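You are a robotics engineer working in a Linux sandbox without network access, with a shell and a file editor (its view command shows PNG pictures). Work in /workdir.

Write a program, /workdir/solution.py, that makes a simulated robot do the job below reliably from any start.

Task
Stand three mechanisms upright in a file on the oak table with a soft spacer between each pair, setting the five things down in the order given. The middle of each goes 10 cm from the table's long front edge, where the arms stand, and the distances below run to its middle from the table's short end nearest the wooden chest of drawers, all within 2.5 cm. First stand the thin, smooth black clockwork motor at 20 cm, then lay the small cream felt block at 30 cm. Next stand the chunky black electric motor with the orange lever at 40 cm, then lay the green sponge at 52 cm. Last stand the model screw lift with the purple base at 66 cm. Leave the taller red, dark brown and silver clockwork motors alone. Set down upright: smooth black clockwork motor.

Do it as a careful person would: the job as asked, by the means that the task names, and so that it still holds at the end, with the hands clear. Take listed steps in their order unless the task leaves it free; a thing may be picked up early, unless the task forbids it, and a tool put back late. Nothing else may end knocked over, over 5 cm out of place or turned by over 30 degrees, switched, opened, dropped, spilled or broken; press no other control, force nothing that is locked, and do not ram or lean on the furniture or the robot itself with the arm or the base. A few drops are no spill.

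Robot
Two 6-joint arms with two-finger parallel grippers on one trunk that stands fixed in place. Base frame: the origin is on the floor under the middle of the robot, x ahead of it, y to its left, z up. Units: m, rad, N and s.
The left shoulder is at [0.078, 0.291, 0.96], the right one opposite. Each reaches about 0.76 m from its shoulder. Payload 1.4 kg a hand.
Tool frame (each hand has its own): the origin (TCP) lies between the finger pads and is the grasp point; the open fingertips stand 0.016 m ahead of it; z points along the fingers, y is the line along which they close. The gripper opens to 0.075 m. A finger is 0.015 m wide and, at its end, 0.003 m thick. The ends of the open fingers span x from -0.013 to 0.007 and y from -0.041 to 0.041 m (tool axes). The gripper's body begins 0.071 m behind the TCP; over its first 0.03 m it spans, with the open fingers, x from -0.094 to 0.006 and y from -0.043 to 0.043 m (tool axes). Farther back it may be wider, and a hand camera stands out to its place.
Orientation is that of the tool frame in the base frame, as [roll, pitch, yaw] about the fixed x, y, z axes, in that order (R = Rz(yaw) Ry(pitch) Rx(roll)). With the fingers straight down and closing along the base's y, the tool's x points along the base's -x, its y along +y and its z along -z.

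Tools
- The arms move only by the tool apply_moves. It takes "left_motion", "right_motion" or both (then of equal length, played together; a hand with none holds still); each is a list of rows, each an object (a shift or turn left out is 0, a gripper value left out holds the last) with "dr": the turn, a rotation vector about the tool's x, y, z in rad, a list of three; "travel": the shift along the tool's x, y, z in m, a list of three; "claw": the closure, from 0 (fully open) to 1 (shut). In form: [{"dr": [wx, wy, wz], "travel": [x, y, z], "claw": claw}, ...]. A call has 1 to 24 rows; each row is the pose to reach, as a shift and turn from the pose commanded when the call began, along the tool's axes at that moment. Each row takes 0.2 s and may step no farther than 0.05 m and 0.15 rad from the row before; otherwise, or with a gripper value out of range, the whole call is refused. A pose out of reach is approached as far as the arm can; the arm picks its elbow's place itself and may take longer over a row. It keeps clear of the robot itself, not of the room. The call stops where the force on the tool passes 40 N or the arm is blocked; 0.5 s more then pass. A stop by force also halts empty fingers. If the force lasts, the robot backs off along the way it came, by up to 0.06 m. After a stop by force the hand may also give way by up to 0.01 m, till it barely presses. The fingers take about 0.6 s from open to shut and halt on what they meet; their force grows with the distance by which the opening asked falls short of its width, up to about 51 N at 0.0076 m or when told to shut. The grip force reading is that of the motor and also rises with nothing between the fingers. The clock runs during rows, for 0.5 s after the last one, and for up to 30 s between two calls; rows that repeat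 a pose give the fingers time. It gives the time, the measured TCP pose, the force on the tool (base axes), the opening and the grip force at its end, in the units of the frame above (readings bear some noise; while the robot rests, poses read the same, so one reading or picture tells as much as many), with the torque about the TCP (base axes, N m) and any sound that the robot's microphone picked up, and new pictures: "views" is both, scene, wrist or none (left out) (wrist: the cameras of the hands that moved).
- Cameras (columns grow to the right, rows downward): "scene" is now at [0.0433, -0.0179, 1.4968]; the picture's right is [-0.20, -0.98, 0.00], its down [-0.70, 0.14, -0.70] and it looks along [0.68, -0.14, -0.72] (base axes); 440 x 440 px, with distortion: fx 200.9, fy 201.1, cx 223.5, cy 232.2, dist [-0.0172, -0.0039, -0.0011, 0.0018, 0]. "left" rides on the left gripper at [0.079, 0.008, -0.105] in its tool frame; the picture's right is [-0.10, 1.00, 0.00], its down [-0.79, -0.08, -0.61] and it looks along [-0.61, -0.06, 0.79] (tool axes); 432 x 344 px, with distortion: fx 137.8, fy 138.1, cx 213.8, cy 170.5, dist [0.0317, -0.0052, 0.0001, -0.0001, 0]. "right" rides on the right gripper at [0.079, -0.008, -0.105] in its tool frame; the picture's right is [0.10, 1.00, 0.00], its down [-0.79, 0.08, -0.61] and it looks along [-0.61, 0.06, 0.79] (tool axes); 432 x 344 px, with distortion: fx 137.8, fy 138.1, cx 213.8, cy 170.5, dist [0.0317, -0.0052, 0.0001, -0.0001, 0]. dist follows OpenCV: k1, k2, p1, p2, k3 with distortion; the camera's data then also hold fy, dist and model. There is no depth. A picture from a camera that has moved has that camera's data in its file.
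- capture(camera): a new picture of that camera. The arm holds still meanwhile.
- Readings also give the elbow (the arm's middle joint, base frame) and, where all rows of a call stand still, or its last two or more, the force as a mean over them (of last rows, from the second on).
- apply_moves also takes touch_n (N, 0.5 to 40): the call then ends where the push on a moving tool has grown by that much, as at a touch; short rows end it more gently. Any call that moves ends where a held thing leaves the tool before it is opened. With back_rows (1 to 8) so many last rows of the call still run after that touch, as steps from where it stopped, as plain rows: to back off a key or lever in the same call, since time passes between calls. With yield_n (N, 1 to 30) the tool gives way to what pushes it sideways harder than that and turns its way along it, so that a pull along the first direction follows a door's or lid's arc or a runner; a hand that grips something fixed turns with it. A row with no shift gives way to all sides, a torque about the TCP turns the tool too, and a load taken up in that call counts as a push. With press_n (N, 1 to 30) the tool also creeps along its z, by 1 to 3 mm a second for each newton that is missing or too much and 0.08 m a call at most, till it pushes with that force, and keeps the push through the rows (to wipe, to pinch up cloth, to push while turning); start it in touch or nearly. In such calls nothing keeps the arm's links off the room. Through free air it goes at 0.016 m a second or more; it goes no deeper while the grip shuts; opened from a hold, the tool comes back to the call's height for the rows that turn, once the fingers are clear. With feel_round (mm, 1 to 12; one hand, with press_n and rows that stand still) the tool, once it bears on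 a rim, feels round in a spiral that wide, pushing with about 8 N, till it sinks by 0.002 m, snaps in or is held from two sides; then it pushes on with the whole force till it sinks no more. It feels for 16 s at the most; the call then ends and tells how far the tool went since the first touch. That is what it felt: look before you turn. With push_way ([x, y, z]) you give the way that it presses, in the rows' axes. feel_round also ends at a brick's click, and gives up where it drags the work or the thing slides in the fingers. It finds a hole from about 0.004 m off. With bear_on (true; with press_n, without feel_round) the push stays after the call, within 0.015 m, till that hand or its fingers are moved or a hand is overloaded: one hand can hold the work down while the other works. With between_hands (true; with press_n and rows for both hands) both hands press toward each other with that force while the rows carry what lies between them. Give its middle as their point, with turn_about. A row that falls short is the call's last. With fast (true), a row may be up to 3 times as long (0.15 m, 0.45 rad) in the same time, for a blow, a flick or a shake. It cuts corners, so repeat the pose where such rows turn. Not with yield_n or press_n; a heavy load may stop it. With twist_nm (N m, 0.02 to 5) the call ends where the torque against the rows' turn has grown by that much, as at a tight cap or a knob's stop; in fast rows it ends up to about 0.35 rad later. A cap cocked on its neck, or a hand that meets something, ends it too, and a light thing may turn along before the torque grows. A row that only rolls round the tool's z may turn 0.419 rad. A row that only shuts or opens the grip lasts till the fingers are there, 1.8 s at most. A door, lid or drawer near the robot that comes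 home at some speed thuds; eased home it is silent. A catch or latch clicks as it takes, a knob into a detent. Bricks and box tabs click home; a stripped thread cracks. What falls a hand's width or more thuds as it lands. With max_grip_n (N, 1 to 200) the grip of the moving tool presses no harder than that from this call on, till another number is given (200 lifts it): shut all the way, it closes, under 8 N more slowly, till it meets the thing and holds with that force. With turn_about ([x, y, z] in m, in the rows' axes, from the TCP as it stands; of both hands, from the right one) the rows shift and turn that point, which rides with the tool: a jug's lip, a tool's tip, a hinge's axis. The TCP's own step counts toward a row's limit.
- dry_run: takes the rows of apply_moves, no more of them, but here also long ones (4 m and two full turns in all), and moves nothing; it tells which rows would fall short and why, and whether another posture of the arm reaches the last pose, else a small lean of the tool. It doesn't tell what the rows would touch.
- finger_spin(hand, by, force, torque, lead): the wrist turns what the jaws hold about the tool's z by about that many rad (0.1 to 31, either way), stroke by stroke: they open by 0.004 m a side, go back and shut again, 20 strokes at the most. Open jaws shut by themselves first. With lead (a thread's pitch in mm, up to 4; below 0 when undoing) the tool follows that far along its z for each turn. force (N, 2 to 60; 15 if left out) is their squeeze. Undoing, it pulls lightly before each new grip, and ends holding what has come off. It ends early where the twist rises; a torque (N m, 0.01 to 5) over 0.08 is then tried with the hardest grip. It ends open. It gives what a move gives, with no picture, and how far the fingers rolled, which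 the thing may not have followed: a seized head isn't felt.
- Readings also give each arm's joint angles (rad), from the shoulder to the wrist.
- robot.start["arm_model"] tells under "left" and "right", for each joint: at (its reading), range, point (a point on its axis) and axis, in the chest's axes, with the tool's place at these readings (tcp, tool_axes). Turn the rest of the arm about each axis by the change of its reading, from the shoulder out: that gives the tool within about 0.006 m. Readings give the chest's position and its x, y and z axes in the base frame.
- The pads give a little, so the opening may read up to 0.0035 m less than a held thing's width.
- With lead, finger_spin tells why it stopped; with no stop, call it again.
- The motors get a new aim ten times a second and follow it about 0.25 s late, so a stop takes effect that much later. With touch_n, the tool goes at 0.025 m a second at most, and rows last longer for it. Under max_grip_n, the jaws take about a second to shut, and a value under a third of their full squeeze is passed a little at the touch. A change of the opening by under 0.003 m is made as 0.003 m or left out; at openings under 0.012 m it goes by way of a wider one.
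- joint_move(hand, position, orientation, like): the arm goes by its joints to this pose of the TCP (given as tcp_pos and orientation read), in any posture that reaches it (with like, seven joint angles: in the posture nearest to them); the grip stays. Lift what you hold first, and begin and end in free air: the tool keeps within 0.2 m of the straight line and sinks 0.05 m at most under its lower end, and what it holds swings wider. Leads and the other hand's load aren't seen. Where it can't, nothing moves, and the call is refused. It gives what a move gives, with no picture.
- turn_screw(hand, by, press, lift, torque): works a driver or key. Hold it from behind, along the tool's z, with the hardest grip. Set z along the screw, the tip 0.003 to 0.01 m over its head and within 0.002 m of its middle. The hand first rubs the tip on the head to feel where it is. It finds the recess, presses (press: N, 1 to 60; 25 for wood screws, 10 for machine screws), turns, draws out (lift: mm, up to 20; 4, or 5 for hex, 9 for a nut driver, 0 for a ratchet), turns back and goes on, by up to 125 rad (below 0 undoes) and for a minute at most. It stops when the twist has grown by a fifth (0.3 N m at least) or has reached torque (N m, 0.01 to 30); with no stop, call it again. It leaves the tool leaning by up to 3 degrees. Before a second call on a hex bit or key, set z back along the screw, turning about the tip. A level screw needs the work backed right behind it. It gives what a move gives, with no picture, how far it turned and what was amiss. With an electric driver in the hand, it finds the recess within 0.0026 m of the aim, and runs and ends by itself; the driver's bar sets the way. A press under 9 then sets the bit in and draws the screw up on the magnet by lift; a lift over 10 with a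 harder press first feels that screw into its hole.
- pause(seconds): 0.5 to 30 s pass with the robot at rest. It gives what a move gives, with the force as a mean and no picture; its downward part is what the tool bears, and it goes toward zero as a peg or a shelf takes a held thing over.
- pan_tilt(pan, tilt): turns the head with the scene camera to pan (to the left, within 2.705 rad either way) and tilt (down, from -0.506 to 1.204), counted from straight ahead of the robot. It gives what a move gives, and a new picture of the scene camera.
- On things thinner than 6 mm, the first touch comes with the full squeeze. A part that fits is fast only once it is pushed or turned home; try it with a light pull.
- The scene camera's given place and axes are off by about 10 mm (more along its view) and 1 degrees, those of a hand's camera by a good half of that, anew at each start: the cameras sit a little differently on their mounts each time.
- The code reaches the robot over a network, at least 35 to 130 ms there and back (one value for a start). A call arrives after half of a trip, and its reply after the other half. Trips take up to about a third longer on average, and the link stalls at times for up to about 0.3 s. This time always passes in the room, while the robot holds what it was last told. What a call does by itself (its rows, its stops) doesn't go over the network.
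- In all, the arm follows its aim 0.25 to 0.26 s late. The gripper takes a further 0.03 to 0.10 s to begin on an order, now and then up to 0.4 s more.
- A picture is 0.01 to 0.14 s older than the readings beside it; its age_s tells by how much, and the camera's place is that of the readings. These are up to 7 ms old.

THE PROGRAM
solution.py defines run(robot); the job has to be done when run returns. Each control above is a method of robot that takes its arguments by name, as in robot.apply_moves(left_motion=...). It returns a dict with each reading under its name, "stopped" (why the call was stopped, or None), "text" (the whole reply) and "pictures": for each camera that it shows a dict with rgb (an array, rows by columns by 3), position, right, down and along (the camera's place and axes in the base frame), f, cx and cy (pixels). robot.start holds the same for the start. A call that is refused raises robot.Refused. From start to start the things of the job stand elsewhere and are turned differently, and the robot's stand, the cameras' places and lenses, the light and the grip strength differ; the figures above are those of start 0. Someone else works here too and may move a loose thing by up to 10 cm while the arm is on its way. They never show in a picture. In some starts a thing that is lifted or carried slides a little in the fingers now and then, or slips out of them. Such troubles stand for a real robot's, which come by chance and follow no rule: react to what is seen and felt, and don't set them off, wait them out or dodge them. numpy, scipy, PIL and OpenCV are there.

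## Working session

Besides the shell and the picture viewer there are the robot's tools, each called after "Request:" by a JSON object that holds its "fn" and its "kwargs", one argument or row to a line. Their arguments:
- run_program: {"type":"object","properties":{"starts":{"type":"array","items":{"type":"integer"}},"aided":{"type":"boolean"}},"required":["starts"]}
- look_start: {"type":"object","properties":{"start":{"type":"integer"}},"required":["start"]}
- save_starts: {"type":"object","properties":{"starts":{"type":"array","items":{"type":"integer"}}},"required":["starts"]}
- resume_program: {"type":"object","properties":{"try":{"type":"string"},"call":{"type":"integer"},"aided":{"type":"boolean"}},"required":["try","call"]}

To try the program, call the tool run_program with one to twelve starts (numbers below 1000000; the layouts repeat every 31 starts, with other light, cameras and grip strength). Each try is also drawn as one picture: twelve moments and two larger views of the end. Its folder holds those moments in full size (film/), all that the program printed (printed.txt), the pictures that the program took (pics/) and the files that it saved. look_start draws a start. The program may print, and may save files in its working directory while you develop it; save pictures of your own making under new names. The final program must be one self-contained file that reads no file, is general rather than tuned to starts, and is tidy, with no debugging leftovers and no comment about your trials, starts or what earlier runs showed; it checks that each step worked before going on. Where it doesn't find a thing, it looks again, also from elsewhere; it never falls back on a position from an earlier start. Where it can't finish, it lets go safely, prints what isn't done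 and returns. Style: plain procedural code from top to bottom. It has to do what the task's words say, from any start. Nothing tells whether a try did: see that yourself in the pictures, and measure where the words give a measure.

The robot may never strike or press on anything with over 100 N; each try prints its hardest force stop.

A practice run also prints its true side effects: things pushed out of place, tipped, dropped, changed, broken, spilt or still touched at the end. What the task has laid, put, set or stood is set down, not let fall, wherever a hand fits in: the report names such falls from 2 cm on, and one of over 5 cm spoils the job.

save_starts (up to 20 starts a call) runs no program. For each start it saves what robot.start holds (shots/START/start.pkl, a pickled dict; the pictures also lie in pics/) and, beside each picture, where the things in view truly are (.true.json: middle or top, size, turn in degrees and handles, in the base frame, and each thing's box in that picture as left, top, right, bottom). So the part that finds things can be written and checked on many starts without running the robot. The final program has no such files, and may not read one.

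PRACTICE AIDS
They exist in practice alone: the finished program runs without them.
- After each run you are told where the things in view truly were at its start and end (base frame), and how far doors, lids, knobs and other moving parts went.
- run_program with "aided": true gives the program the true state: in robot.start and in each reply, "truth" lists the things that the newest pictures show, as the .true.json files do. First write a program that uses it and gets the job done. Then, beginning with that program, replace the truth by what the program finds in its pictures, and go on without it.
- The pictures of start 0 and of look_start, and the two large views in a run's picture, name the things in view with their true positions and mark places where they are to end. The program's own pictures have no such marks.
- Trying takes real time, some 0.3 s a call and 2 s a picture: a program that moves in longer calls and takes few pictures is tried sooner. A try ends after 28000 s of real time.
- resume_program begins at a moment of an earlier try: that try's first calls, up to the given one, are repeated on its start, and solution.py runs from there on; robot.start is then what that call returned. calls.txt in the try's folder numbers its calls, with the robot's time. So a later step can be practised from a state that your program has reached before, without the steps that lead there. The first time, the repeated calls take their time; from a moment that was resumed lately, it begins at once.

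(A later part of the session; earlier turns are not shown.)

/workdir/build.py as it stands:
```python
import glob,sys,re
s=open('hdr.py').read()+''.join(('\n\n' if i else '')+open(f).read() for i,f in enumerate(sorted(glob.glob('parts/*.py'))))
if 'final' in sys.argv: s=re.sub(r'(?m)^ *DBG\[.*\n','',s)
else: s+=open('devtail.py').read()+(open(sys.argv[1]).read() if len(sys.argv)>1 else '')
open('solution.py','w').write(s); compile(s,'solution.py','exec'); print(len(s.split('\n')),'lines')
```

```bash
cd /workdir && cut -c1-200 runs/026_start1022/out.txt | head -150
```

```text
  view0 c9 left err[0 1 -2][-0.7 2.1 2.2] n188 
  view1 c12 right err[0 -0 2][0.2 -1.6 3.3] n165 
calibrated True [331 -351 1]
survey c14 t19 screw[238 636]0/0.66 scale[387 115]0/0.88 spong[208 296]1/0.92 clock[171 200]-2/0.48 elect[210 478]1/0.79 felt [250 379]14/0.69 
plan clockwork motor 0s cost 2 right pad[-27 0 42] turn/tilt[0.0 25.0] open51 h12 stops [('[100 200]', 0)]
   s17 [475 -150 962] miss[-2 2 -3] trim[0 0 0][0.0 0.0 0.0] rot[-0.1 0.6 0.2] F[7 3 2] w51.0 
   s19 [475 -150 922] miss[-1 0 0] trim[-0 -2 -4][-0.3 0.3 -0.2] rot[0.1 -0.2 0.1] F[-1  0  2] w51.0 
  view2 c20 right err[0 0 2][0.1 -1.1 3.6] n174 
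  refit clockwork motor d[2 -1][1.3] match 0.61 shown 1.00 
   s22 [475 -151 868] miss[-0 -0 -1] trim[-2 -2 -5][-0.3 0.6 0.3] rot[0.1 -0.0 0.0] F[0 1 2] w51.0 
  view3 c23 right err[0 0 3][0.0 -1.0 3.6] n162 
  refit clockwork motor d[0 0][0.6] match 0.68 shown 1.00 
   s24 [475 -151 868] miss[0 -1 -0] trim[-2 -2 -5][-0.3 0.6 0.3] rot[0.1 -0.0 -0.0] F[2 1 1] w51.0 
   s25 [475 -151 802] miss[-1 -1 0] trim[-2 -2 -5][-0.3 0.6 0.3] rot[-0.0 -0.0 0.2] F[0 1 2] w51.0 
 take c26 clockwork motor True held 0.0233 pad[-28 0 42]
   s31 [475 -151 814] miss[-2 -1 -2] trim[19 5 22][1.2 -4.9 -0.3] rot[0.0 0.5 0.1] F[ 0  0 -6] w23.3 
   s32 [403 -151 814] miss[4 -1 6] trim[19 5 22][1.2 -4.9 -0.3] rot[-0.2 -0.3 0.5] F[ 4  2 -5] w23.3 
   s35 [403 -151 810] miss[1 -0 2] trim[14 5 10][1.0 -3.7 -0.3] rot[0.2 -0.4 -0.3] F[ 0  0 -2] w23.3 
 carry c35 True w 0.0233
   s36 [403 -151 812] miss[-5 -2 -10] trim[0 0 -9][0.0 0.0 0.0] rot[-0.6 1.2 -0.2] F[0 1 1] w23.3 
   s37 [403 -151 802] miss[-1 -1 -2] trim[0 0 -9][0.0 0.0 0.0] rot[-0.1 0.1 -0.3] F[-1 -1  5] w23.3 
   s38 [403 -151 800] miss[-1 -1 -0] trim[0 0 -9][0.0 0.0 0.0] rot[-0.1 0.1 -0.2] F[ 0 -1  4] w23.3 
   s39 [402 -151 800] miss[0 -0 0] trim[0 0 -4][0.0 0.0 0.0] rot[-0.1 0.1 -0.3] F[1 0 4] w23.3 
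   s42 [403 -151 920] miss[-1 -0 -0] trim[2 1 5][0.5 -0.8 0.3] rot[0.0 0.2 0.0] F[ 1  1 -2] w51.4 
   s43 [403 -151 960] miss[0 1 -0] trim[2 1 5][0.5 -0.8 0.3] rot[0.1 0.1 0.1] F[ 0 -1 -3] w51.4 
   s44 [403 -151 1010] miss[0 0 1] trim[2 1 5][0.5 -0.8 0.3] rot[0.1 0.1 0.1] F[-1  0 -2] w51.4 
survey c47 t71 screw[237 636]-0/0.67 scale[387 115]0/0.88 spong[211 296]1/0.96 clock[97 198]-0/0.50 elect[210 477]1/0.78 felt [250 378]13/0.69 
plan felt block 1s cost 13 left pad[12 0 21] turn/tilt[0.0 40.0] open55 h12 stops [('[100 378]', 0), ('[100 300]', 0)]
   s50 [592 30 875] miss[-2 1 6] trim[0 0 0][0.0 0.0 0.0] rot[-0.1 -0.3 0.1] F[-8  4 -1] w55.0 
   s52 [592 30 835] miss[-1 -0 -1] trim[-1 1 -9][0.3 0.6 -0.0] rot[0.1 -0.0 0.1] F[-2  0  1] w55.0 
  view4 c53 left err[1 2 -6][-0.1 2.2 1.5] n64 
  refit felt block d[12 -2][-0.6] match 0.06 shown 1.00 LOST
 take c53 felt block False held None pad[12 0 21]
   s54 [592 31 870] miss[-4 2 -14] trim[0 0 0][0.0 0.0 0.0] rot[1.2 1.4 -0.3] F[ 0  0 -3] w55.0 
   s55 [506 74 1010] miss[4 -2 -5] trim[0 0 0][0.0 0.0 0.0] rot[0.1 0.5 -0.3] F[ 6 -3  3] w55.0 
survey c58 t92 screw[237 636]0/0.67 scale[388 115]-0/0.88 spong[209 296]1/0.91 clock[97 198]-0/0.50 elect[210 477]1/0.79 felt [250 378]13/0.68 
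plan felt block 1s cost 13 left pad[12 0 21] turn/tilt[0.0 40.0] open55 h12 stops [('[100 378]', 0), ('[100 300]', 0)]
   s61 [592 30 875] miss[1 -2 5] trim[0 0 0][0.0 0.0 0.0] rot[-0.4 -0.8 0.1] F[-6  4  0] w55.0 
   s63 [592 30 835] miss[-1 0 -1] trim[-1 2 -9][0.4 0.8 -0.1] rot[-0.1 -0.1 0.1] F[0 0 2] w55.0 
  view5 c64 left err[3 2 -7][-0.2 2.2 1.4] n72 
  refit felt block d[18 -1][-0.9] match 0.11 shown 1.00 LOST
   s65 [592 30 811] miss[-0 -0 -0] trim[-1 2 -9][0.4 0.8 -0.1] rot[0.2 0.4 -0.1] F[1 0 2] w55.0 
  view6 c66 left err[4 3 -8][-0.2 2.0 1.7] n46 
  refit felt block d[0 -6][1.3] match 0.40 shown 1.00 
   s69 [593 25 811] miss[-0 0 -2] trim[-1 -1 -3][0.2 -0.0 0.3] rot[0.0 0.3 0.0] F[-6  5  0] w55.0 
   s71 [593 25 781] miss[1 -0 -0] trim[-3 1 -9][0.5 0.3 0.2] rot[-0.1 -0.2 0.1] F[1 0 1] w55.0 
 take c72 felt block True held 0.0395 pad[13 0 21]
   s76 [594 25 793] miss[-0 -1 -1] trim[2 -3 13][-1.0 -1.1 -0.1] rot[-0.1 0.2 -0.2] F[ 3 -2 -1] w39.5 
   s77 [443 28 793] miss[1 1 6] trim[2 -3 13][-1.0 -1.1 -0.1] rot[-0.3 -0.4 0.5] F[ 5 -5 -3] w39.5 
   s78 [443 -51 793] miss[3 -2 16] trim[2 -3 13][-1.0 -1.1 -0.1] rot[-1.3 -1.1 -0.4] F[-2  4  1] w39.5 
   s81 [443 -51 789] miss[-0 0 -3] trim[-0 -3 -4][0.3 -0.1 0.3] rot[0.1 0.2 -0.1] F[-2  5  0] w39.5 
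 carry c81 True w 0.0395
   s82 [443 -51 786] miss[1 -2 -3] trim[0 0 -9][0.0 0.0 0.0] rot[-0.5 -0.3 0.0] F[0 1 2] w39.5 
   s83 [443 -51 784] miss[1 -1 -4] trim[0 0 -9][0.0 0.0 0.0] rot[-0.3 -0.1 -0.0] F[ 2 -2  1] w39.5 
   s84 [443 -51 780] miss[1 -2 -0] trim[0 0 -9][0.0 0.0 0.0] rot[-0.4 -0.3 -0.0] F[0 1 2] w39.5 
   s85 [444 -52 779] miss[-1 0 -0] trim[0 0 -4][0.0 0.0 0.0] rot[-0.3 -0.2 -0.0] F[-3  3  2] w39.5 
   s88 [445 -52 834] miss[0 -0 -1] trim[1 -1 8][-0.6 -0.5 -0.0] rot[0.3 0.3 0.1] F[ 1 -1 -2] w54.6 
   s89 [445 -52 874] miss[1 -0 -1] trim[1 -1 8][-0.6 -0.5 -0.0] rot[0.2 0.2 -0.1] F[ 0  0 -3] w54.6 
   s90 [429 -37 1010] miss[3 0 -1] trim[1 -1 8][-0.6 -0.5 -0.0] rot[0.2 0.2 -0.1] F[ 0  2 -3] w54.6 
survey c93 t150 screw[236 636]-0/0.67 scale[388 115]-0/0.88 spong[212 296]0/0.96 clock[96 198]-0/0.50 elect[210 477]1/0.79 felt [98 307]1/0.72 
plan electric motor 0s cost 3 left pad[-19 0 58] turn/tilt[0.0 30.0] open65 h12 stops [('[100 400]', 0)]
   s96 [522 126 922] miss[-2 0 -6] trim[0 0 0][0.0 0.0 0.0] rot[0.3 0.9 -0.1] F[ 5 -3  0] w65.1 
   s98 [522 126 882] miss[0 -1 1] trim[0 1 -5][0.3 0.3 0.2] rot[-0.2 -0.3 -0.1] F[0 0 2] w65.1 
  view7 c99 left err[2 2 -7][-0.7 2.0 1.5] n87 
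  refit electric motor d[-1 -2][0.4] match 0.76 shown 1.00 
   s102 [521 126 853] miss[-1 1 -5] trim[-1 1 -5][0.3 0.4 0.3] rot[0.1 0.2 0.3] F[2 0 0] w65.1 
  view8 c103 left err[2 4 -6][-0.6 2.1 1.8] n67 
  refit electric motor d[2 -3][0.1] match 0.81 shown 1.00 
   s106 [521 123 853] miss[-0 -0 -1] trim[1 -2 2][0.0 -0.2 -0.2] rot[0.1 0.2 0.1] F[-3  2 -1] w65.1 
   s109 [521 123 818] miss[1 -1 1] trim[-2 2 -6][0.3 0.4 -0.2] rot[-0.0 -0.2 0.2] F[0 1 2] w65.1 
 take c110 electric motor True held 0.0374 pad[-18 0 59]
   s115 [522 123 831] miss[-7 2 -7] trim[13 -5 24][-1.7 -3.8 -0.1] rot[0.5 2.1 -0.2] F[ 4 -2 -5] w37.4 
   s116 [412 49 831] miss[-1 3 0] trim[13 -5 24][-1.7 -3.8 -0.1] rot[0.7 1.0 -0.6] F[ 4 -3 -6] w37.4 
   s119 [412 49 827] miss[-0 1 1] trim[15 -9 21][-2.4 -4.7 0.6] rot[0.0 0.0 -0.3] F[ 0  0 -4] w37.4 
 carry c119 True w 0.0374
   s120 [412 49 828] miss[-4 2 -7] trim[0 0 -9][0.0 0.0 0.0] rot[0.2 1.0 0.1] F[-2  2  2] w37.4 
   s121 [412 49 821] miss[-0 -0 -2] trim[0 0 -9][0.0 0.0 0.0] rot[-0.5 0.0 0.1] F[-2  2  4] w37.4 
   s122 [412 49 819] miss[-0 -0 -0] trim[0 0 -9][0.0 0.0 0.0] rot[-0.5 0.0 0.1] F[-2  2  5] w37.4 
   s123 [412 49 819] miss[-0 -0 0] trim[0 0 -4][0.0 0.0 0.0] rot[-0.5 0.0 0.1] F[-3  3  3] w37.4 
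   s126 [412 48 883] miss[1 0 -1] trim[1 -1 6][-0.2 -0.6 -0.0] rot[0.1 0.2 -0.0] F[ 1  0 -1] w65.3 
   s127 [412 48 923] miss[2 -1 -1] trim[1 -1 6][-0.2 -0.6 -0.0] rot[0.1 0.2 -0.0] F[-1  0 -3] w65.3 
   s128 [412 48 1010] miss[0 -2 5] trim[1 -1 6][-0.2 -0.6 -0.0] rot[-0.1 -0.3 -0.2] F[-2  3 -3] w65.3 
survey c131 t206 screw[236 636]-0/0.68 scale[388 115]-0/0.88 spong[208 296]1/0.92 clock[97 198]-0/0.49 elect[102 404]-0/0.74 felt [98 307]2/0.73 
plan sponge 5s cost 11 left pad[0 0 26] turn/tilt[0.0 40.0] open75 h42 stops [('[260 520]', 0), ('[100 520]', 0)]
   s134 [539 -55 890] miss[-1 1 4] trim[0 0 0][0.0 0.0 0.0] rot[-0.2 -0.7 0.1] F[-7  5 -1] w75.0 
   s137 [539 -55 850] miss[1 -1 -0] trim[0 1 -6][0.2 0.6 -0.2] rot[0.1 0.1 0.2] F[-5  5  0] w75.0 
  view9 c138 left err[3 5 -8][0.4 2.2 1.4] n110 
  refit sponge d[-5 -2][0.2] match 0.95 shown 1.00 
   s141 [536 -55 821] miss[-1 0 -4] trim[-1 0 -4][0.1 0.2 0.3] rot[0.1 0.4 -0.1] F[-2  4 -1] w75.0 
  view10 c142 left err[3 7 -8][0.2 2.1 1.5] n77 
  refit sponge d[-4 -3][-0.2] match 0.81 shown 1.00 
   s143 [536 -58 821] miss[0 -0 2] trim[-1 0 -4][0.1 0.2 0.3] rot[-0.4 -0.2 0.2] F[-5  5  0] w75.0 
   s145 [536 -58 786] miss[-0 -0 1] trim[-1 1 -9][0.6 0.4 0.2] rot[-0.3 0.0 0.2] F[1 0 2] w75.0 
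 take c146 sponge True held 0.0582 pad[-0 0 27]
   s150 [536 -58 829] miss[-0 0 1] trim[1 -2 11][-0.5 -1.0 -0.1] rot[-0.1 -0.3 0.1] F[ 5 -5 -1] w58.2 
   s151 [590 169 829] miss[-2 -4 3] trim[1 -2 11][-0.5 -1.0 -0.1] rot[-0.1 -0.3 0.0] F[ 3 -3 -1] w58.2 
   s152 [430 169 829] miss[0 -2 7] trim[1 -2 11][-0.5 -1.0 -0.1] rot[-0.1 -0.4 -0.3] F[ 3 -1 -1] w58.2 
   s154 [430 169 795] miss[-1 -1 1] trim[-1 -0 -1][-0.0 0.2 -0.0] rot[-0.2 -0.0 -0.2] F[-3  0  1] w58.2 
 carry c154 True w 0.0582
   s155 [430 169 796] miss[-2 -1 -6] trim[0 0 -9][0.0 0.0 0.0] rot[0.1 0.3 -0.2] F[-2  0  1] w58.2 
   s156 [430 169 790] miss[1 -2 -6] trim[0 0 -9][0.0 0.0 0.0] rot[-0.0 -0.1 -0.2] F[0 0 2] w58.2 
   s157 [430 169 784] miss[3 -2 -4] trim[0 0 -9][0.0 0.0 0.0] rot[-0.2 -0.5 -0.1] F[-1  0  4] w58.2 
   s158 [432 167 781] miss[0 -0 -0] trim[0 0 -4][0.0 0.0 0.0] rot[-0.1 -0.5 0.0] F[-5  2  4] w58.2 
   s161 [432 167 814] miss[1 -0 -0] trim[2 -2 5][-0.2 -0.6 0.2] rot[0.0 0.0 0.2] F[-1 -1 -4] w75.0 
  view11 c162 left err[4 7 -7][0.6 3.7 3.4] n66 
  refit sponge d[-3 -3][0.9] match 0.87 shown 1.00 
   s164 [432 167 843] miss[1 -1 2] trim[-1 1 3][-0.1 -0.2 -0.0] rot[-0.0 -0.4 0.2] F[ 2 -2  0] w75.0 
   s165 [432 167 883] miss[-2 2 -2] trim[-1 1 3][-0.1 -0.2 -0.0] rot[0.1 0.1 0.1] F[ 0 -2 -3] w75.0 
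   s166 [432 167 1010] miss[-1 1 -6] trim[-1 1 3][-0.1 -0.2 -0.0] rot[0.2 0.3 -0.1] F[ 0  0 -3] w75.0 
survey c169 t274 screw[237 636]1/0.66 scale[387 115]0/0.88 spong[97 516]-0/0.95 clock[96 198]-0/0.52 elect[101 404]-0/0.75 felt [99 307]-0/0.73 
plan screw lift 0s cost 6 left pad[38 30 70] turn/tilt[0.0 68.0] open33 h12 stops [('[99 660]', 0)]
   s172 [545 315 882] miss[-0 0 6] trim[0 0 0][0.0 0.0 0.0] rot[0.1 -0.5 -0.1] F[0 0 4] w32.5 
  view12 c173 left err[2 7 -7][-2.5 1.8 0.8] n133 
  refit screw lift d[-1 5][0.6] match 0.87 shown 1.00 
   s175 [545 315 842] miss[-0 -0 -0] trim[-1 -1 -5][0.1 0.2 -0.1] rot[0.0 -0.1 0.1] F[0 1 3] w32.5 
  view13 c176 left err[1 2 -7][-2.5 1.7 0.7] n110 
  refit screw lift d[1 -2][-1.0] match 0.82 shown 1.00 
   s177 [545 313 842] miss[-1 1 -0] trim[-1 -1 -5][0.1 0.2 -0.1] rot[-0.1 -0.2 0.3] F[-1  0  1] w32.5 
   s179 [572 313 836] miss[-1 -0 -1] trim[2 -2 -1][0.1 -0.3 -0.4] rot[-0.1 0.1 -0.1] F[-3  0  0] w32.5 
   s180 [605 313 830] miss[-1 -1 1] trim[2 -2 -1][0.1 -0.3 -0.4] rot[0.0 0.1 -0.2] F[-2  1  2] w32.5 
 take c181 screw lift True held 0.0176 pad[37 30 71]
   s186 [604 313 843] miss[-5 0 -8] trim[13 -1 32][-0.5 -5.6 -0.4] rot[0.1 1.9 -0.2] F[ 4  0 -6] w17.6 
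   s187 [467 339 843] miss[-1 -2 1] trim[13 -1 32][-0.5 -5.6 -0.4] rot[-0.6 1.1 0.2] F[ 3  0 -7] w17.6 
   s189 [467 339 839] miss[-0 0 2] trim[14 1 26][-0.1 -5.7 -0.5] rot[-0.2 -0.1 0.1] F[ 0 -2 -1] w17.6 
 carry c189 True w 0.0176
   s190 [467 339 840] miss[-2 0 -10] trim[0 0 -9][0.0 0.0 0.0] rot[0.5 0.5 -0.2] F[-2 -2  1] w17.6 
   s191 [467 339 830] miss[1 0 -1] trim[0 0 -9][0.0 0.0 0.0] rot[0.4 -1.1 -0.3] F[-4 -1  6] w17.4 
   s192 [468 339 830] miss[1 0 0] trim[0 0 -4][0.0 0.0 0.0] rot[0.4 -1.1 -0.3] F[-2 -1  1] w17.4 
   s195 [409 339 842] miss[0 -1 0] trim[2 1 3][0.1 -0.4 -0.1] rot[-0.1 0.2 0.1] F[-1 -1 -2] w32.5 
   s196 [409 339 882] miss[-1 -0 0] trim[2 1 3][0.1 -0.4 -0.1] rot[-0.1 0.2 0.2] F[ 1 -1 -3] w32.5 
   s197 [409 339 1010] miss[3 3 4] trim[2 1 3][0.1 -0.4 -0.1] rot[-0.1 -0.5 -0.1] F[-3  0 -2] w32.5 
survey c200 t325 screw[99 660]-2/0.73 scale[388 115]-0/0.88 spong[97 516]-1/0.95 clock[96 198]-0/0.52 elect[101 404]-0/0.75 felt [99 308]0/0.72 
```

```bash
cd /workdir && python build.py final && cat solution.py | sed -n 1,420p
```

```text
1121 lines
"""Sets three mechanisms and two soft spacers in a file along the front of the oak table.

The table's edges and plank gaps tell where the table is and how the cameras and hands truly lie. The things
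are found by colour and outline with the head's camera. Each is then taken by sight, carried low on a planned
way, set down by feel and looked at again before the next one is taken.
"""
import functools
import itertools

import cv2
import numpy as np
from scipy import ndimage, optimize
from scipy.spatial.transform import Rotation as Rot

# What is to be set down, in order, with its distance from the table's end.
FILE = (("clockwork motor", 0.20), ("felt block", 0.30), ("electric motor", 0.40), ("sponge", 0.52),
        ("screw lift", 0.66))
FILE_DEPTH, TOLERANCE = 0.10, 0.025
MOST_TRIES = 8                                    # for each thing

TABLE_Z, TABLE_DEPTH = 0.76, 0.838
PLANK_GAPS = (0.10, 0.26, 0.42, 0.58, 0.742)      # from the table's front edge

# Each thing as boxes (spans in x, y, z) about its middle on the table: shape is what has its colour, faint is
# what may or may not show that colour, holes is what hides part of it, solid is what the hand has to keep clear of.
# Grips are (x, y, height of the fingertips, turn of the hand in degrees, width), best first; tilts are
# the hand's tilts in degrees that may be used, and squeeze is the grip's force limit.
THINGS = {
    "clockwork motor": dict(
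        colour="black",
        shape=[((-0.051, 0.047), (-0.0105, -0.0095), (0, 0.076)), ((-0.051, 0.047), (0.0095, 0.0105), (0, 0.076)),
               ((-0.05, 0.032), (-0.01, 0.01), (0.002, 0.07))],
        solid=[((-0.051, 0.051), (-0.011, 0.011), (0, 0.076)), ((0.017, 0.021), (-0.02, 0.02), (0.068, 0.072)),
               ((0.047, 0.062), (-0.012, 0.0), (0.01, 0.046)), ((-0.01, -0.004), (-0.016, 0.0), (0.033, 0.039))],
        grips=[(-0.027, 0, 0.026, 0, 0.023), (-0.025, 0, 0.035, 0, 0.023),        # behind the winding square
               (-0.012, 0, 0.044, 0, 0.023), (-0.012, 0, 0.044, 180, 0.023)],     # above it
        tilts=range(0, 51, 5), squeeze=200),
    "felt block": dict(
        colour="cream",
        shape=[((-0.03, 0.03), (-0.02, 0.02), (0.021, 0.022))],
        faint=[((-0.03, 0.03), (-0.02, 0.02), (0, 0.022))],
        solid=[((-0.03, 0.03), (-0.02, 0.02), (0, 0.022))],
        grips=[(x, 0, 0.005, turn, 0.04) for x in (0, -0.012, 0.012) for turn in (0, 180)]
        + [(0, 0, 0.005, turn, 0.06) for turn in (90, -90)],
        tilts=range(0, 51, 5), squeeze=25),
    "electric motor": dict(
        colour="black",
        shape=[((-0.053, 0.038), (-0.0175, -0.0165), (0, 0.064)), ((-0.053, 0.038), (0.0165, 0.0175), (0, 0.064)),
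               ((-0.047, 0.04), (-0.017, 0.017), (0.008, 0.056))],
        faint=[((-0.06, 0.04), (-0.031, 0.031), (0, 0.002))],
        solid=[((-0.047, 0.056), (-0.018, 0.018), (0, 0.064)), ((-0.047, 0.043), (-0.033, 0.033), (0, 0.003)),
               ((-0.03, -0.026), (-0.045, 0.027), (0.03, 0.034)), ((0.038, 0.052), (-0.036, 0), (0.034, 0.046)),
               ((0.006, 0.012), (0, 0.03), (0.052, 0.058))],
        grips=[(-0.019, 0, 0.042, 0, 0.037)],
        tilts=range(0, 51, 5), squeeze=200),
    "sponge": dict(
        colour="green",
        shape=[((-0.043, 0.047), (-0.03, 0.03), (0.004, 0.032))],
        solid=[((-0.045, 0.045), (-0.03, 0.03), (0, 0.032))],
        grips=[(x, 0, 0.01, turn + skew, 0.06) for skew in (0, 12, -12) for x in (0, -0.012, 0.012, -0.025, 0.025)
               for turn in (0, 180)],
        tilts=range(0, 56, 5), squeeze=4),
    "screw lift": dict(
        colour="purple",
        shape=[((-0.057, 0.057), (-0.07, 0.07), (0, 0.013))],
        holes=[((-0.04, 0.027), (-0.032, 0.032), (0.018, 0.021)), ((0.027, 0.047), (-0.032, 0.032), (0.013, 0.03)),
               ((0.0245, 0.0495), (-0.039, -0.038), (0.013, 0.141)),
               ((0.0245, 0.0495), (0.038, 0.039), (0.013, 0.141))],
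        solid=[((-0.057, 0.057), (-0.07, 0.07), (0, 0.013)), ((-0.04, 0.047), (-0.032, 0.032), (0.013, 0.022)),
               ((0.0245, 0.0495), (-0.039, 0.039), (0.013, 0.032)), ((0.0245, 0.0495), (-0.039, 0.039), (0.137, 0.141)),
               ((0.0245, 0.0495), (-0.039, -0.02), (0.013, 0.141)), ((0.0245, 0.0495), (0.02, 0.039), (0.013, 0.141)),
               ((0.035, 0.039), (-0.002, 0.002), (0.013, 0.141)), ((0.031, 0.043), (-0.035, 0.005), (0.141, 0.178))],
        grips=[(0.038, y, 0.055, 0, 0.019) for y in (0.0295, -0.0295)],      # an upright with its guide rod
        tilts=(68, 64, 60), squeeze=200),
    "scale": dict(
        colour="black",
        shape=[((-0.105, 0.105), (-0.08, 0.08), (0, 0.019))],
        solid=[((-0.105, 0.105), (-0.08, 0.08), (0, 0.021))]),
}
# The order in which things are looked for, with the number of places that are tried for each.
SEARCH_ORDER = ((["screw lift"], 2), (["scale"], 1), (["sponge"], 2), (["clockwork motor", "electric motor"], 3),
                (["felt block"], 6))

HANDS = {"left": 1, "right": -1}                  # with the side that each is on
SHOULDER = (0.078, 0.291)
STAND_PLATE = (-0.0785, 0.1609, 0.4283, 0.8657)   # back, front, half width, height
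HEAD_VIEWS = ((0.0, 1.0), (0.35, 1.1), (-0.35, 0.9))      # pan and tilt

# The gripper in the tool's frame. Finger sections are z, span in x and thickness.
FULL_OPENING = 0.075
PAD = np.array([-0.004, 0.0, 0.004])              # the middle of the pads' contact
FINGER_SECTIONS = ((0.016, (-0.013, 0.007), 0.0035), (-0.015, (-0.031, 0.008), 0.008),
                   (-0.04, (-0.058, 0.007), 0.021), (-0.06, (-0.092, 0.006), 0.033), (-0.088, (-0.092, 0.006), 0.033))
GRIPPER_BODY = (((-0.094, 0.006), (-0.045, 0.045), (-0.101, -0.068)),
                ((-0.08, -0.008), (-0.036, 0.036), (-0.22, -0.101)))
CAMERA_STALK = ((-0.008, 0.08), (-0.014, 0.014), (-0.119, -0.107))
CAMERA_HEAD = ((0.085, 0.0, -0.113), (0.012, 0.02, 0.012), -0.66)     # middle, half sizes, turn about y

# A hand's stance is its pads' x, y and z, its yaw and its forward tilt.
TRAVEL_Z = 1.01
PARKED = {"left": np.array([0.2, 0.62, TRAVEL_Z, 0.52, 0.2]), "right": np.array([0.15, -0.6, TRAVEL_Z, -0.52, 0.2])}
LIFT_VIEW_TILT = 0.91                             # the tilt with which the hand looks at the screw lift
CARRY_HEIGHTS = (0.012, 0.028, 0.042, 0.06, 0.085, 0.16)
CRAMPED = 36                                      # the cost from which a plan all but touches something


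# ---------------------------------------------------------------- cameras

def camera_of(picture):
    """A picture of the robot's reply, with its axes as the rows of R."""
    rgb = np.asarray(picture["rgb"], np.float32)
    return dict(rgb=rgb, grey=rgb.mean(axis=2), p=np.array(picture["position"], float),
                R=Rot.from_matrix([picture["right"], picture["down"], picture["along"]]).as_matrix(),
                f=np.array([picture["f"], picture.get("fy", picture["f"])]),
                c=np.array([picture["cx"], picture["cy"]]), dist=picture.get("dist", np.zeros(5)))


def project(cam, points):
    """Pixels of points; those behind the camera or far off its axis land outside the picture."""
    v = (points - cam["p"]) @ cam["R"].T
    xy = v[..., :2] / np.maximum(v[..., 2:], 1e-3)
    x, y = xy[..., 0], xy[..., 1]
    k1, k2, p1, p2 = cam["dist"][:4]
    r = np.minimum(x * x + y * y, 4.0)
    gain = 1 + k1 * r + k2 * r * r
    skew = np.clip(np.stack([2 * p1 * x * y + p2 * (r + 2 * x * x),
                             p1 * (r + 2 * y * y) + 2 * p2 * x * y], -1), -0.1, 0.1)
    return np.clip((xy * gain[..., None] + skew) * cam["f"] + cam["c"], -3000, 3000)


def shifted(cam, change, pivot=None):
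    """The camera shifted by change[:3] and turned by change[3:6] about the pivot."""
    pivot = cam["p"] if pivot is None else pivot
    turn = Rot.from_rotvec(change[3:6]).as_matrix()
    return dict(cam, p=pivot + turn @ (cam["p"] - pivot) + change[:3], R=cam["R"] @ turn.T)


def sample(image, pixels, outside=0.0):
    uv = pixels.reshape(-1, 2)
    values = ndimage.map_coordinates(image, [uv[:, 1], uv[:, 0]], order=1, cval=outside)
    return values.reshape(pixels.shape[:-1])


def segment(a, b, side, kind, count):
    """Marks along a straight edge: rows of point, direction, darker side and kind (0 step, 1 dark line)."""
    a, b = np.array(a, float), np.array(b, float)
    points = a + np.linspace(0, 1, count)[:, None] * (b - a)
    return np.c_[points, np.tile(np.r_[(b - a) / np.linalg.norm(b - a), side, kind], (count, 1))]


def find_marks(cam, marks, reach):
    """Searches across each mark for its edge. Returns pixels, normals and whether it showed."""
    uv = project(cam, marks[:, :3])
    along = project(cam, marks[:, :3] + 0.002 * marks[:, 3:6]) - uv
    along /= np.linalg.norm(along, axis=1, keepdims=True) + 1e-9
    normal = np.c_[-along[:, 1], along[:, 0]]
    aside = project(cam, marks[:, :3] + 0.002 * marks[:, 6:9]) - uv
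    normal *= np.where((aside * normal).sum(1) < 0, -1, 1)[:, None]
    steps = np.arange(-reach, reach + 0.1, 0.5)
    padded = np.arange(-reach - 7, reach + 7.1, 0.5)
    grid = (uv[:, None, None] + padded[None, :, None, None] * normal[:, None, None]
            + np.arange(-2, 3)[None, None, :, None] * along[:, None, None])
    profile = sample(cam["grey"], grid, np.nan).mean(axis=2)
    sharp, soft = (ndimage.gaussian_filter1d(profile, s, axis=1, truncate=3) for s in (1.5, 4))

    def at(curve, lag):
        return curve[:, 14 + lag:14 + lag + len(steps)]

    thin = (np.minimum(at(sharp, -7), at(sharp, 7)) + (at(sharp, -7) + at(sharp, 7)) / 2) / 2 - at(sharp, 0)
    thick = np.minimum(at(sharp, -13), at(sharp, 13)) - at(soft, 0)
    step = at(sharp, -2) - at(sharp, 2)
    response = np.where(marks[:, 9:] > 0, np.maximum(thin, 0) + np.maximum(thick, 0), step)
    response /= np.maximum(at(sharp, -13), at(sharp, 13)).mean(axis=1, keepdims=True) + 10
    usable = np.isfinite(response).all(axis=1)
    response = np.nan_to_num(response)
    best = np.clip(response.argmax(axis=1), 1, response.shape[1] - 2)
    low, peak, high = (response[np.arange(len(best)), best + i] for i in (-1, 0, 1))
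    offset = steps[best] + 0.25 * (high - low) / np.maximum(2 * peak - low - high, 1e-6)
    seen = usable & (peak > 0.06) & (peak >= np.maximum(low, high))
    return uv + offset[:, None] * normal, normal, seen


def fit_marks(model, spread, guess, reaches):
    """Fits values, spread about zero, so that the marks of model(values) lie on their edges.

    model returns a list of (camera, marks). Returns the values and which marks then agree."""
    values = np.array(guess, float)
    for reach in reaches:
        found = [find_marks(cam, marks, reach) for cam, marks in model(values)]
        pixels, normals, seen = (np.concatenate(part) for part in zip(*found))

        def misses(v):
            uv = np.concatenate([project(cam, marks[:, :3]) for cam, marks in model(v)])
            return ((uv - pixels) * normals).sum(axis=1)

        for _ in range(6):
            miss = misses(values)
            slope = np.array([misses(values + 0.01 * e) - miss for e in np.diag(spread)]).T / 0.01
            weight = seen / (1 + (miss / max(0.6, reach / 4)) ** 2) ** 2
            values -= spread * np.linalg.solve(slope.T @ (slope * weight[:, None]) + np.eye(len(spread)),
                                               slope.T @ (weight * miss) + values / spread)
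    return values, seen & (np.abs(misses(values)) < 1.2)


# ---------------------------------------------------------------- the table and the cameras' true places

def turn_z(angle):
    cos, sin = np.cos(angle), np.sin(angle)
    return np.array([[cos, -sin, 0], [sin, cos, 0], [0, 0, 1]])


def on_table(table, depth, along, height=0.0):
    """Base coordinates of points given from the table's front edge and its end by the drawers."""
    local = np.stack(np.broadcast_arrays(depth, along, height), -1).astype(float)
    return local @ turn_z(table[2]).T + [table[0], table[1], TABLE_Z]


def table_marks(table, count):
    """The gaps between the planks and the rim of the table top."""
    back, left = turn_z(table[2]).T[:2]
    marks = [segment(on_table(table, d, 0.03), on_table(table, d, 1.2), back, 1, count) for d in PLANK_GAPS]
    for depth, side in ((0.0, -back), (TABLE_DEPTH, back)):
        marks.append(segment(on_table(table, depth, 0.03), on_table(table, depth, 1.2), side, 0, count))
    marks.append(segment(on_table(table, 0.02, 0), on_table(table, 0.8, 0), -left, 0, count))
    return np.vstack(marks)


def stand_marks():
    """The rim of the dark plate on which the robot's arms stand."""
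    back, front, half, z = STAND_PLATE
    marks = [segment([front, -0.3, z], [front, 0.3, z], [-1, 0, 0], 0, 30)]
    for s in (-1, 1):
        marks.append(segment([back, s * 0.38, z], [back, s * 0.08, z], [1, 0, 0], 0, 12))
        marks.append(segment([back + 0.01, s * half, z], [back + 0.11, s * half, z], [0, -s, 0], 0, 10))
    return np.vstack(marks)


def remounted(cam, error):
    """The camera with an error of its mount (in its own axes) taken into account."""
    return shifted(cam, np.r_[error[:3] @ cam["R"], error[3:6] @ cam["R"]])


def rough_table(cam):
    """The table's corner and turn, from a view rectified onto the height of its top."""
    step = 0.004
    xs, ys = np.arange(0.1, 1.2, step), np.arange(-0.9, 0.6, step)
    best = (-np.inf, None)
    for yaw in np.radians(np.arange(-9, 9.1, 1.5)):
        top = sample(cam["grey"], project(cam, on_table((0, 0, yaw), xs[:, None], ys[None, :])), np.nan)
        rows = np.nan_to_num(top[:, np.abs(ys - 0.1) < 0.3])
        across = ndimage.gaussian_filter1d(rows.mean(axis=1), 0.8)
        gap = np.minimum(np.roll(across, 4), np.roll(across, -4)) - across
        rise = np.roll(across, -4) - np.roll(across, 4)
        fronts = np.arange(15, 115)
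        score = 0.5 * rise[fronts] + sum(gap[fronts + round(d / step)] for d in PLANK_GAPS[:3])
        front = fronts[score.argmax()]
        if score.max() > best[0]:
            strip = top[front + 5:front + 150]
            end = np.median(np.nan_to_num(strip[:, 6:] - strip[:, :-6]), axis=0).argmax() + 3
            best = (score.max(), np.r_[on_table((0, 0, yaw), xs[front], ys[end])[:2], yaw])
    return best[1]


def fit_table(cams):
    """The head camera's mount error and the table's place, or None where the edges don't agree."""
    spread = np.array([0.01, 0.01, 0.025, 0.017, 0.017, 0.017])
    stand = stand_marks()
    error, _ = fit_marks(lambda v: [(remounted(c, v), stand) for c in cams], spread, np.zeros(6), (16, 8, 4))
    rough = rough_table(remounted(cams[0], error))

    def model(v):
        marks = np.vstack([stand, table_marks(rough + v[6:], 50)])
        return [(remounted(c, v), marks) for c in cams]

    values, agree = fit_marks(model, np.r_[spread, 0.03, 0.03, 0.02], np.r_[error, 0, 0, 0], (6, 3, 2))
    agree = agree.reshape(len(cams), -1).any(axis=0)
    lines = agree[len(stand):].reshape(-1, 50).mean(axis=1)
    if agree[:len(stand)].mean() < 0.5 or min(lines[0], lines[1], lines[-1]) < 0.4:
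        return None
    return values[:6], rough + values[6:]


def fit_hand_mount(cam, p, R):
    """A hand camera's place in the tool's frame, set right by the outline of the open fingers."""
    marks = []
    for s in (-1, 1):
        marks.append(segment([-0.012, s * 0.0375, 0.0065], [-0.0385, s * 0.0375, -0.0335], [0, s, 0], 0, 12))
        marks.append(segment([0.008, s * 0.0402, 0.0075], [0.008, s * 0.0446, -0.0155], [0, -s, 0], 0, 10))
    marks = np.vstack(marks)
    local = dict(cam, p=(cam["p"] - p) @ R, R=cam["R"] @ R)
    spread = np.array([0.005, 0.005, 0.008, 0.005, 0.005, 0.005])
    error, agree = fit_marks(lambda v: [(remounted(local, v), marks)], spread, np.zeros(6), (14, 7, 3, 2))
    local = remounted(local, error)
    return (local["p"], local["R"]) if agree.mean() > 0.8 else None


def silhouette(cam, parts, window=None, zoom=1):
    """A mask of convex parts (corner points each) in the picture, or in a window of it."""
    u0, v0, u1, v1 = window or (0, 0, cam["grey"].shape[1], cam["grey"].shape[0])
    mask = np.zeros(((v1 - v0) * zoom, (u1 - u0) * zoom), np.uint8)
    parts = np.asarray(parts)
    for uv, ahead in zip(project(cam, parts), (parts - cam["p"]) @ cam["R"][2] > 0):
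        corners = np.round(((uv - [u0, v0] + 0.5) * zoom - 0.5) * 16).astype(np.int32)
        if ahead.any():
            cv2.fillConvexPoly(mask, cv2.convexHull(corners), 1, cv2.LINE_8, 4)
    return mask


def box(x, y, z):
    return np.array([[a, b, c] for a in x for b in y for c in z], float)


def hand_parts(opening):
    """Convex parts of the gripper in the tool's frame; the last two are its camera."""
    parts = []
    for s in (-1, 1):
        levels = [box(x, (s * opening / 2, s * (opening / 2 + thick)), (z,)) for z, x, thick in FINGER_SECTIONS]
        parts += [np.vstack(pair) for pair in zip(levels, levels[1:])]
    middle, half, turn = CAMERA_HEAD
    head = Rot.from_euler("y", turn).apply(box(*((-h, h) for h in half))) + middle
    return np.array(parts + [box(*b) for b in GRIPPER_BODY] + [box(*CAMERA_STALK), head])


def fit_hand_view(cam, tcp, table, guess, span):
    """How the hand truly lies off its reading (shift, and turn about the TCP), from the table's lines.

    Turns of up to span about the guess are searched. Also returns how many marks agree."""
    first = shifted(cam, guess, tcp)
    marks = table_marks(table, 240)
    uv = project(first, marks[:, :3])
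    run = np.r_[0, np.cumsum(np.linalg.norm(np.diff(uv, axis=0), axis=1))]
    marks = marks[(np.diff(run // 6, prepend=-1) > 0) & (sample(cam["free"], uv) > 0.5)]
    if len(marks) < 30:
        return guess, 0
    grey = cam["grey"]
    closed = cv2.morphologyEx(grey, cv2.MORPH_CLOSE, np.ones((13, 13), np.uint8))
    ridge = np.clip((closed - grey) / (closed + 10) - 0.08, 0, 0.2) * cv2.erode(wood(cam, closed), np.ones((5, 5)))
    rim = np.hypot(*np.gradient(cv2.GaussianBlur(grey, (0, 0), 1.2))) / (closed + 10)
    near = np.linalg.norm(marks[:, :3] - cam["p"], axis=1) < 0.22
    maps = ((marks[:, 9] == 0, cv2.GaussianBlur(np.minimum(rim, 0.06), (0, 0), 1.5) * 2),
            ((marks[:, 9] > 0) & ~near, cv2.GaussianBlur(ridge, (0, 0), 1.5) * 1.5),
            ((marks[:, 9] > 0) & near, cv2.GaussianBlur(ridge, (0, 0), 4)))
    angles = np.radians(np.arange(-span, span + 0.1))
    turns = np.stack(np.meshgrid(angles, angles, angles, indexing="ij"), -1).reshape(-1, 3)
    matrices = Rot.from_rotvec(guess[3:] + turns).as_matrix()
    score = sum(sample(image * cam["free"], project(cam, (marks[use, :3] - tcp - guess[:3]) @ matrices + tcp)).sum(1)
                for use, image in maps if use.any())
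    spread = np.r_[[0.004] * 3, [np.radians(span) / 3] * 3]
    best = (-np.inf, guess, 0)
    for _ in range(4):
        turn = turns[score.argmax()]
        score[np.linalg.norm(turns - turn, axis=1) < np.radians(2.2)] = -1
        values, agree = fit_marks(lambda v: [(shifted(cam, guess + v, tcp), marks)], spread,
                                  np.r_[0, 0, 0, turn], (6, 3, 2))
        merit = agree.sum() - ((values / spread) ** 2).sum()
        if merit > best[0]:
            best = (merit, guess + values, int(agree.sum()))
    return best[1:]


def wood(cam, closed):
    """1 where the surroundings are as bright and warm as the table top."""
    blurred = cv2.blur(cam["rgb"], (9, 9))
    return ((closed > 80) & (blurred[..., 0] > 1.05 * blurred[..., 2])).astype(np.float32)


# ---------------------------------------------------------------- finding the things

def placed(parts, pose):
    """Points of a thing's own frame in the base frame, with the thing standing at pose (x, y, yaw)."""
    return np.asarray(parts) @ turn_z(pose[2]).T + [pose[0], pose[1], TABLE_Z]


def shape_of(name, key="shape"):
    return np.array([box(*b) for b in THINGS[name].get(key, ())]).reshape(-1, 8, 3)


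def likeness(cam, table, colour):
    """Per pixel, from -1 to 1, how much it looks like the colour rather than like the table."""
    depth, along = np.meshgrid(np.linspace(0.02, 0.55, 40), np.linspace(0.02, 1.0, 60))
    uv = project(cam, on_table(table, depth, along))
    uv = uv[sample(cam["free"], uv) > 0.5]
    tones = np.stack([sample(cam["rgb"][..., i], uv) for i in range(3)], -1).reshape(-1, 3)
    top = np.percentile(tones, 60, axis=0) if len(tones) > 20 else np.array([230.0, 180.0, 110.0])
    r, g, b = cv2.split(cam["rgb"] + 4)
    level = r / max(top[0], 1.85 * top[2])
    magenta = (r + b) / (2 * g)
    if colour == "green":
        tests = [(0.86 - magenta) / 0.06, (g / r - 0.93) / 0.06, (level - 0.08) / 0.04]
    elif colour == "purple":
        tests = [(magenta - 1.08) / 0.06, (b / g - 0.68) / 0.08, (b / r - 0.36) / 0.08, (level - 0.1) / 0.06]
    elif colour == "black":
        limit = 0.57
        if cam["p"][2] < TABLE_Z + 0.4:       # a hand's camera sees the hand's shadow, which is dark but orange
            limit = np.clip(0.54 + 0.6 * (b / r * top[0] / top[2] - 1), 0.36, limit)
        tests = [np.maximum((limit - level) / 0.13, np.minimum((b / g - 0.81) / 0.06, (0.82 - r / top[0]) / 0.1)),
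                 np.maximum(0.3 + (0.53 - level) / 0.35, (b / g - 0.62) / 0.2).clip(0.2)]
    else:
        size = 2 * int(cam["f"][0] * 0.06 / max(cam["p"][2] - TABLE_Z, 0.1)) + 1
        around = np.maximum(cv2.medianBlur(cam["rgb"][..., 2].astype(np.uint8), size) + 4.0, 0.85 * top[2])
        felt = np.minimum(1.25 * top[2] + 0.35 * around, top[0] + 8)
        around = np.minimum(around, felt - 24)
        lit = np.minimum((b - (around + felt) / 2) / (felt - around) * 4, (b / g - 0.73) / 0.05)
        shaded = np.min([(b / r - top[2] / top[0] - 0.19) / 0.07, (level - 0.25) / 0.06,
                         (1 - r / top[0]) / 0.05], axis=0)
        tests = [np.maximum(lit, shaded), (0.1 - np.abs(magenta - 0.97)) / 0.04]
    return np.clip(np.min(tests, axis=0), -1, 1).astype(np.float32)


def fit_thing(cam, like, name, guess, spread, trust=0.001):
    """The pose near the guess at which the thing's outline covers the most of its colour.

    Also returns how well it matches there (up to 1) and how much of the outline is in sight."""
    shape, holes, faint = (shape_of(name, key) for key in ("shape", "holes", "faint"))
    uv = project(cam, placed(shape, guess)).reshape(-1, 2)
    extent = min(np.ptp(uv, axis=0).max(), 300)
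    limit = cam["grey"].shape[::-1]
    low = np.clip(uv.min(axis=0) - 0.6 * extent, 0, limit).astype(int)
    high = np.clip(uv.max(axis=0) + 0.6 * extent, 0, limit).astype(int)
    if (high - low).min() < 8:
```

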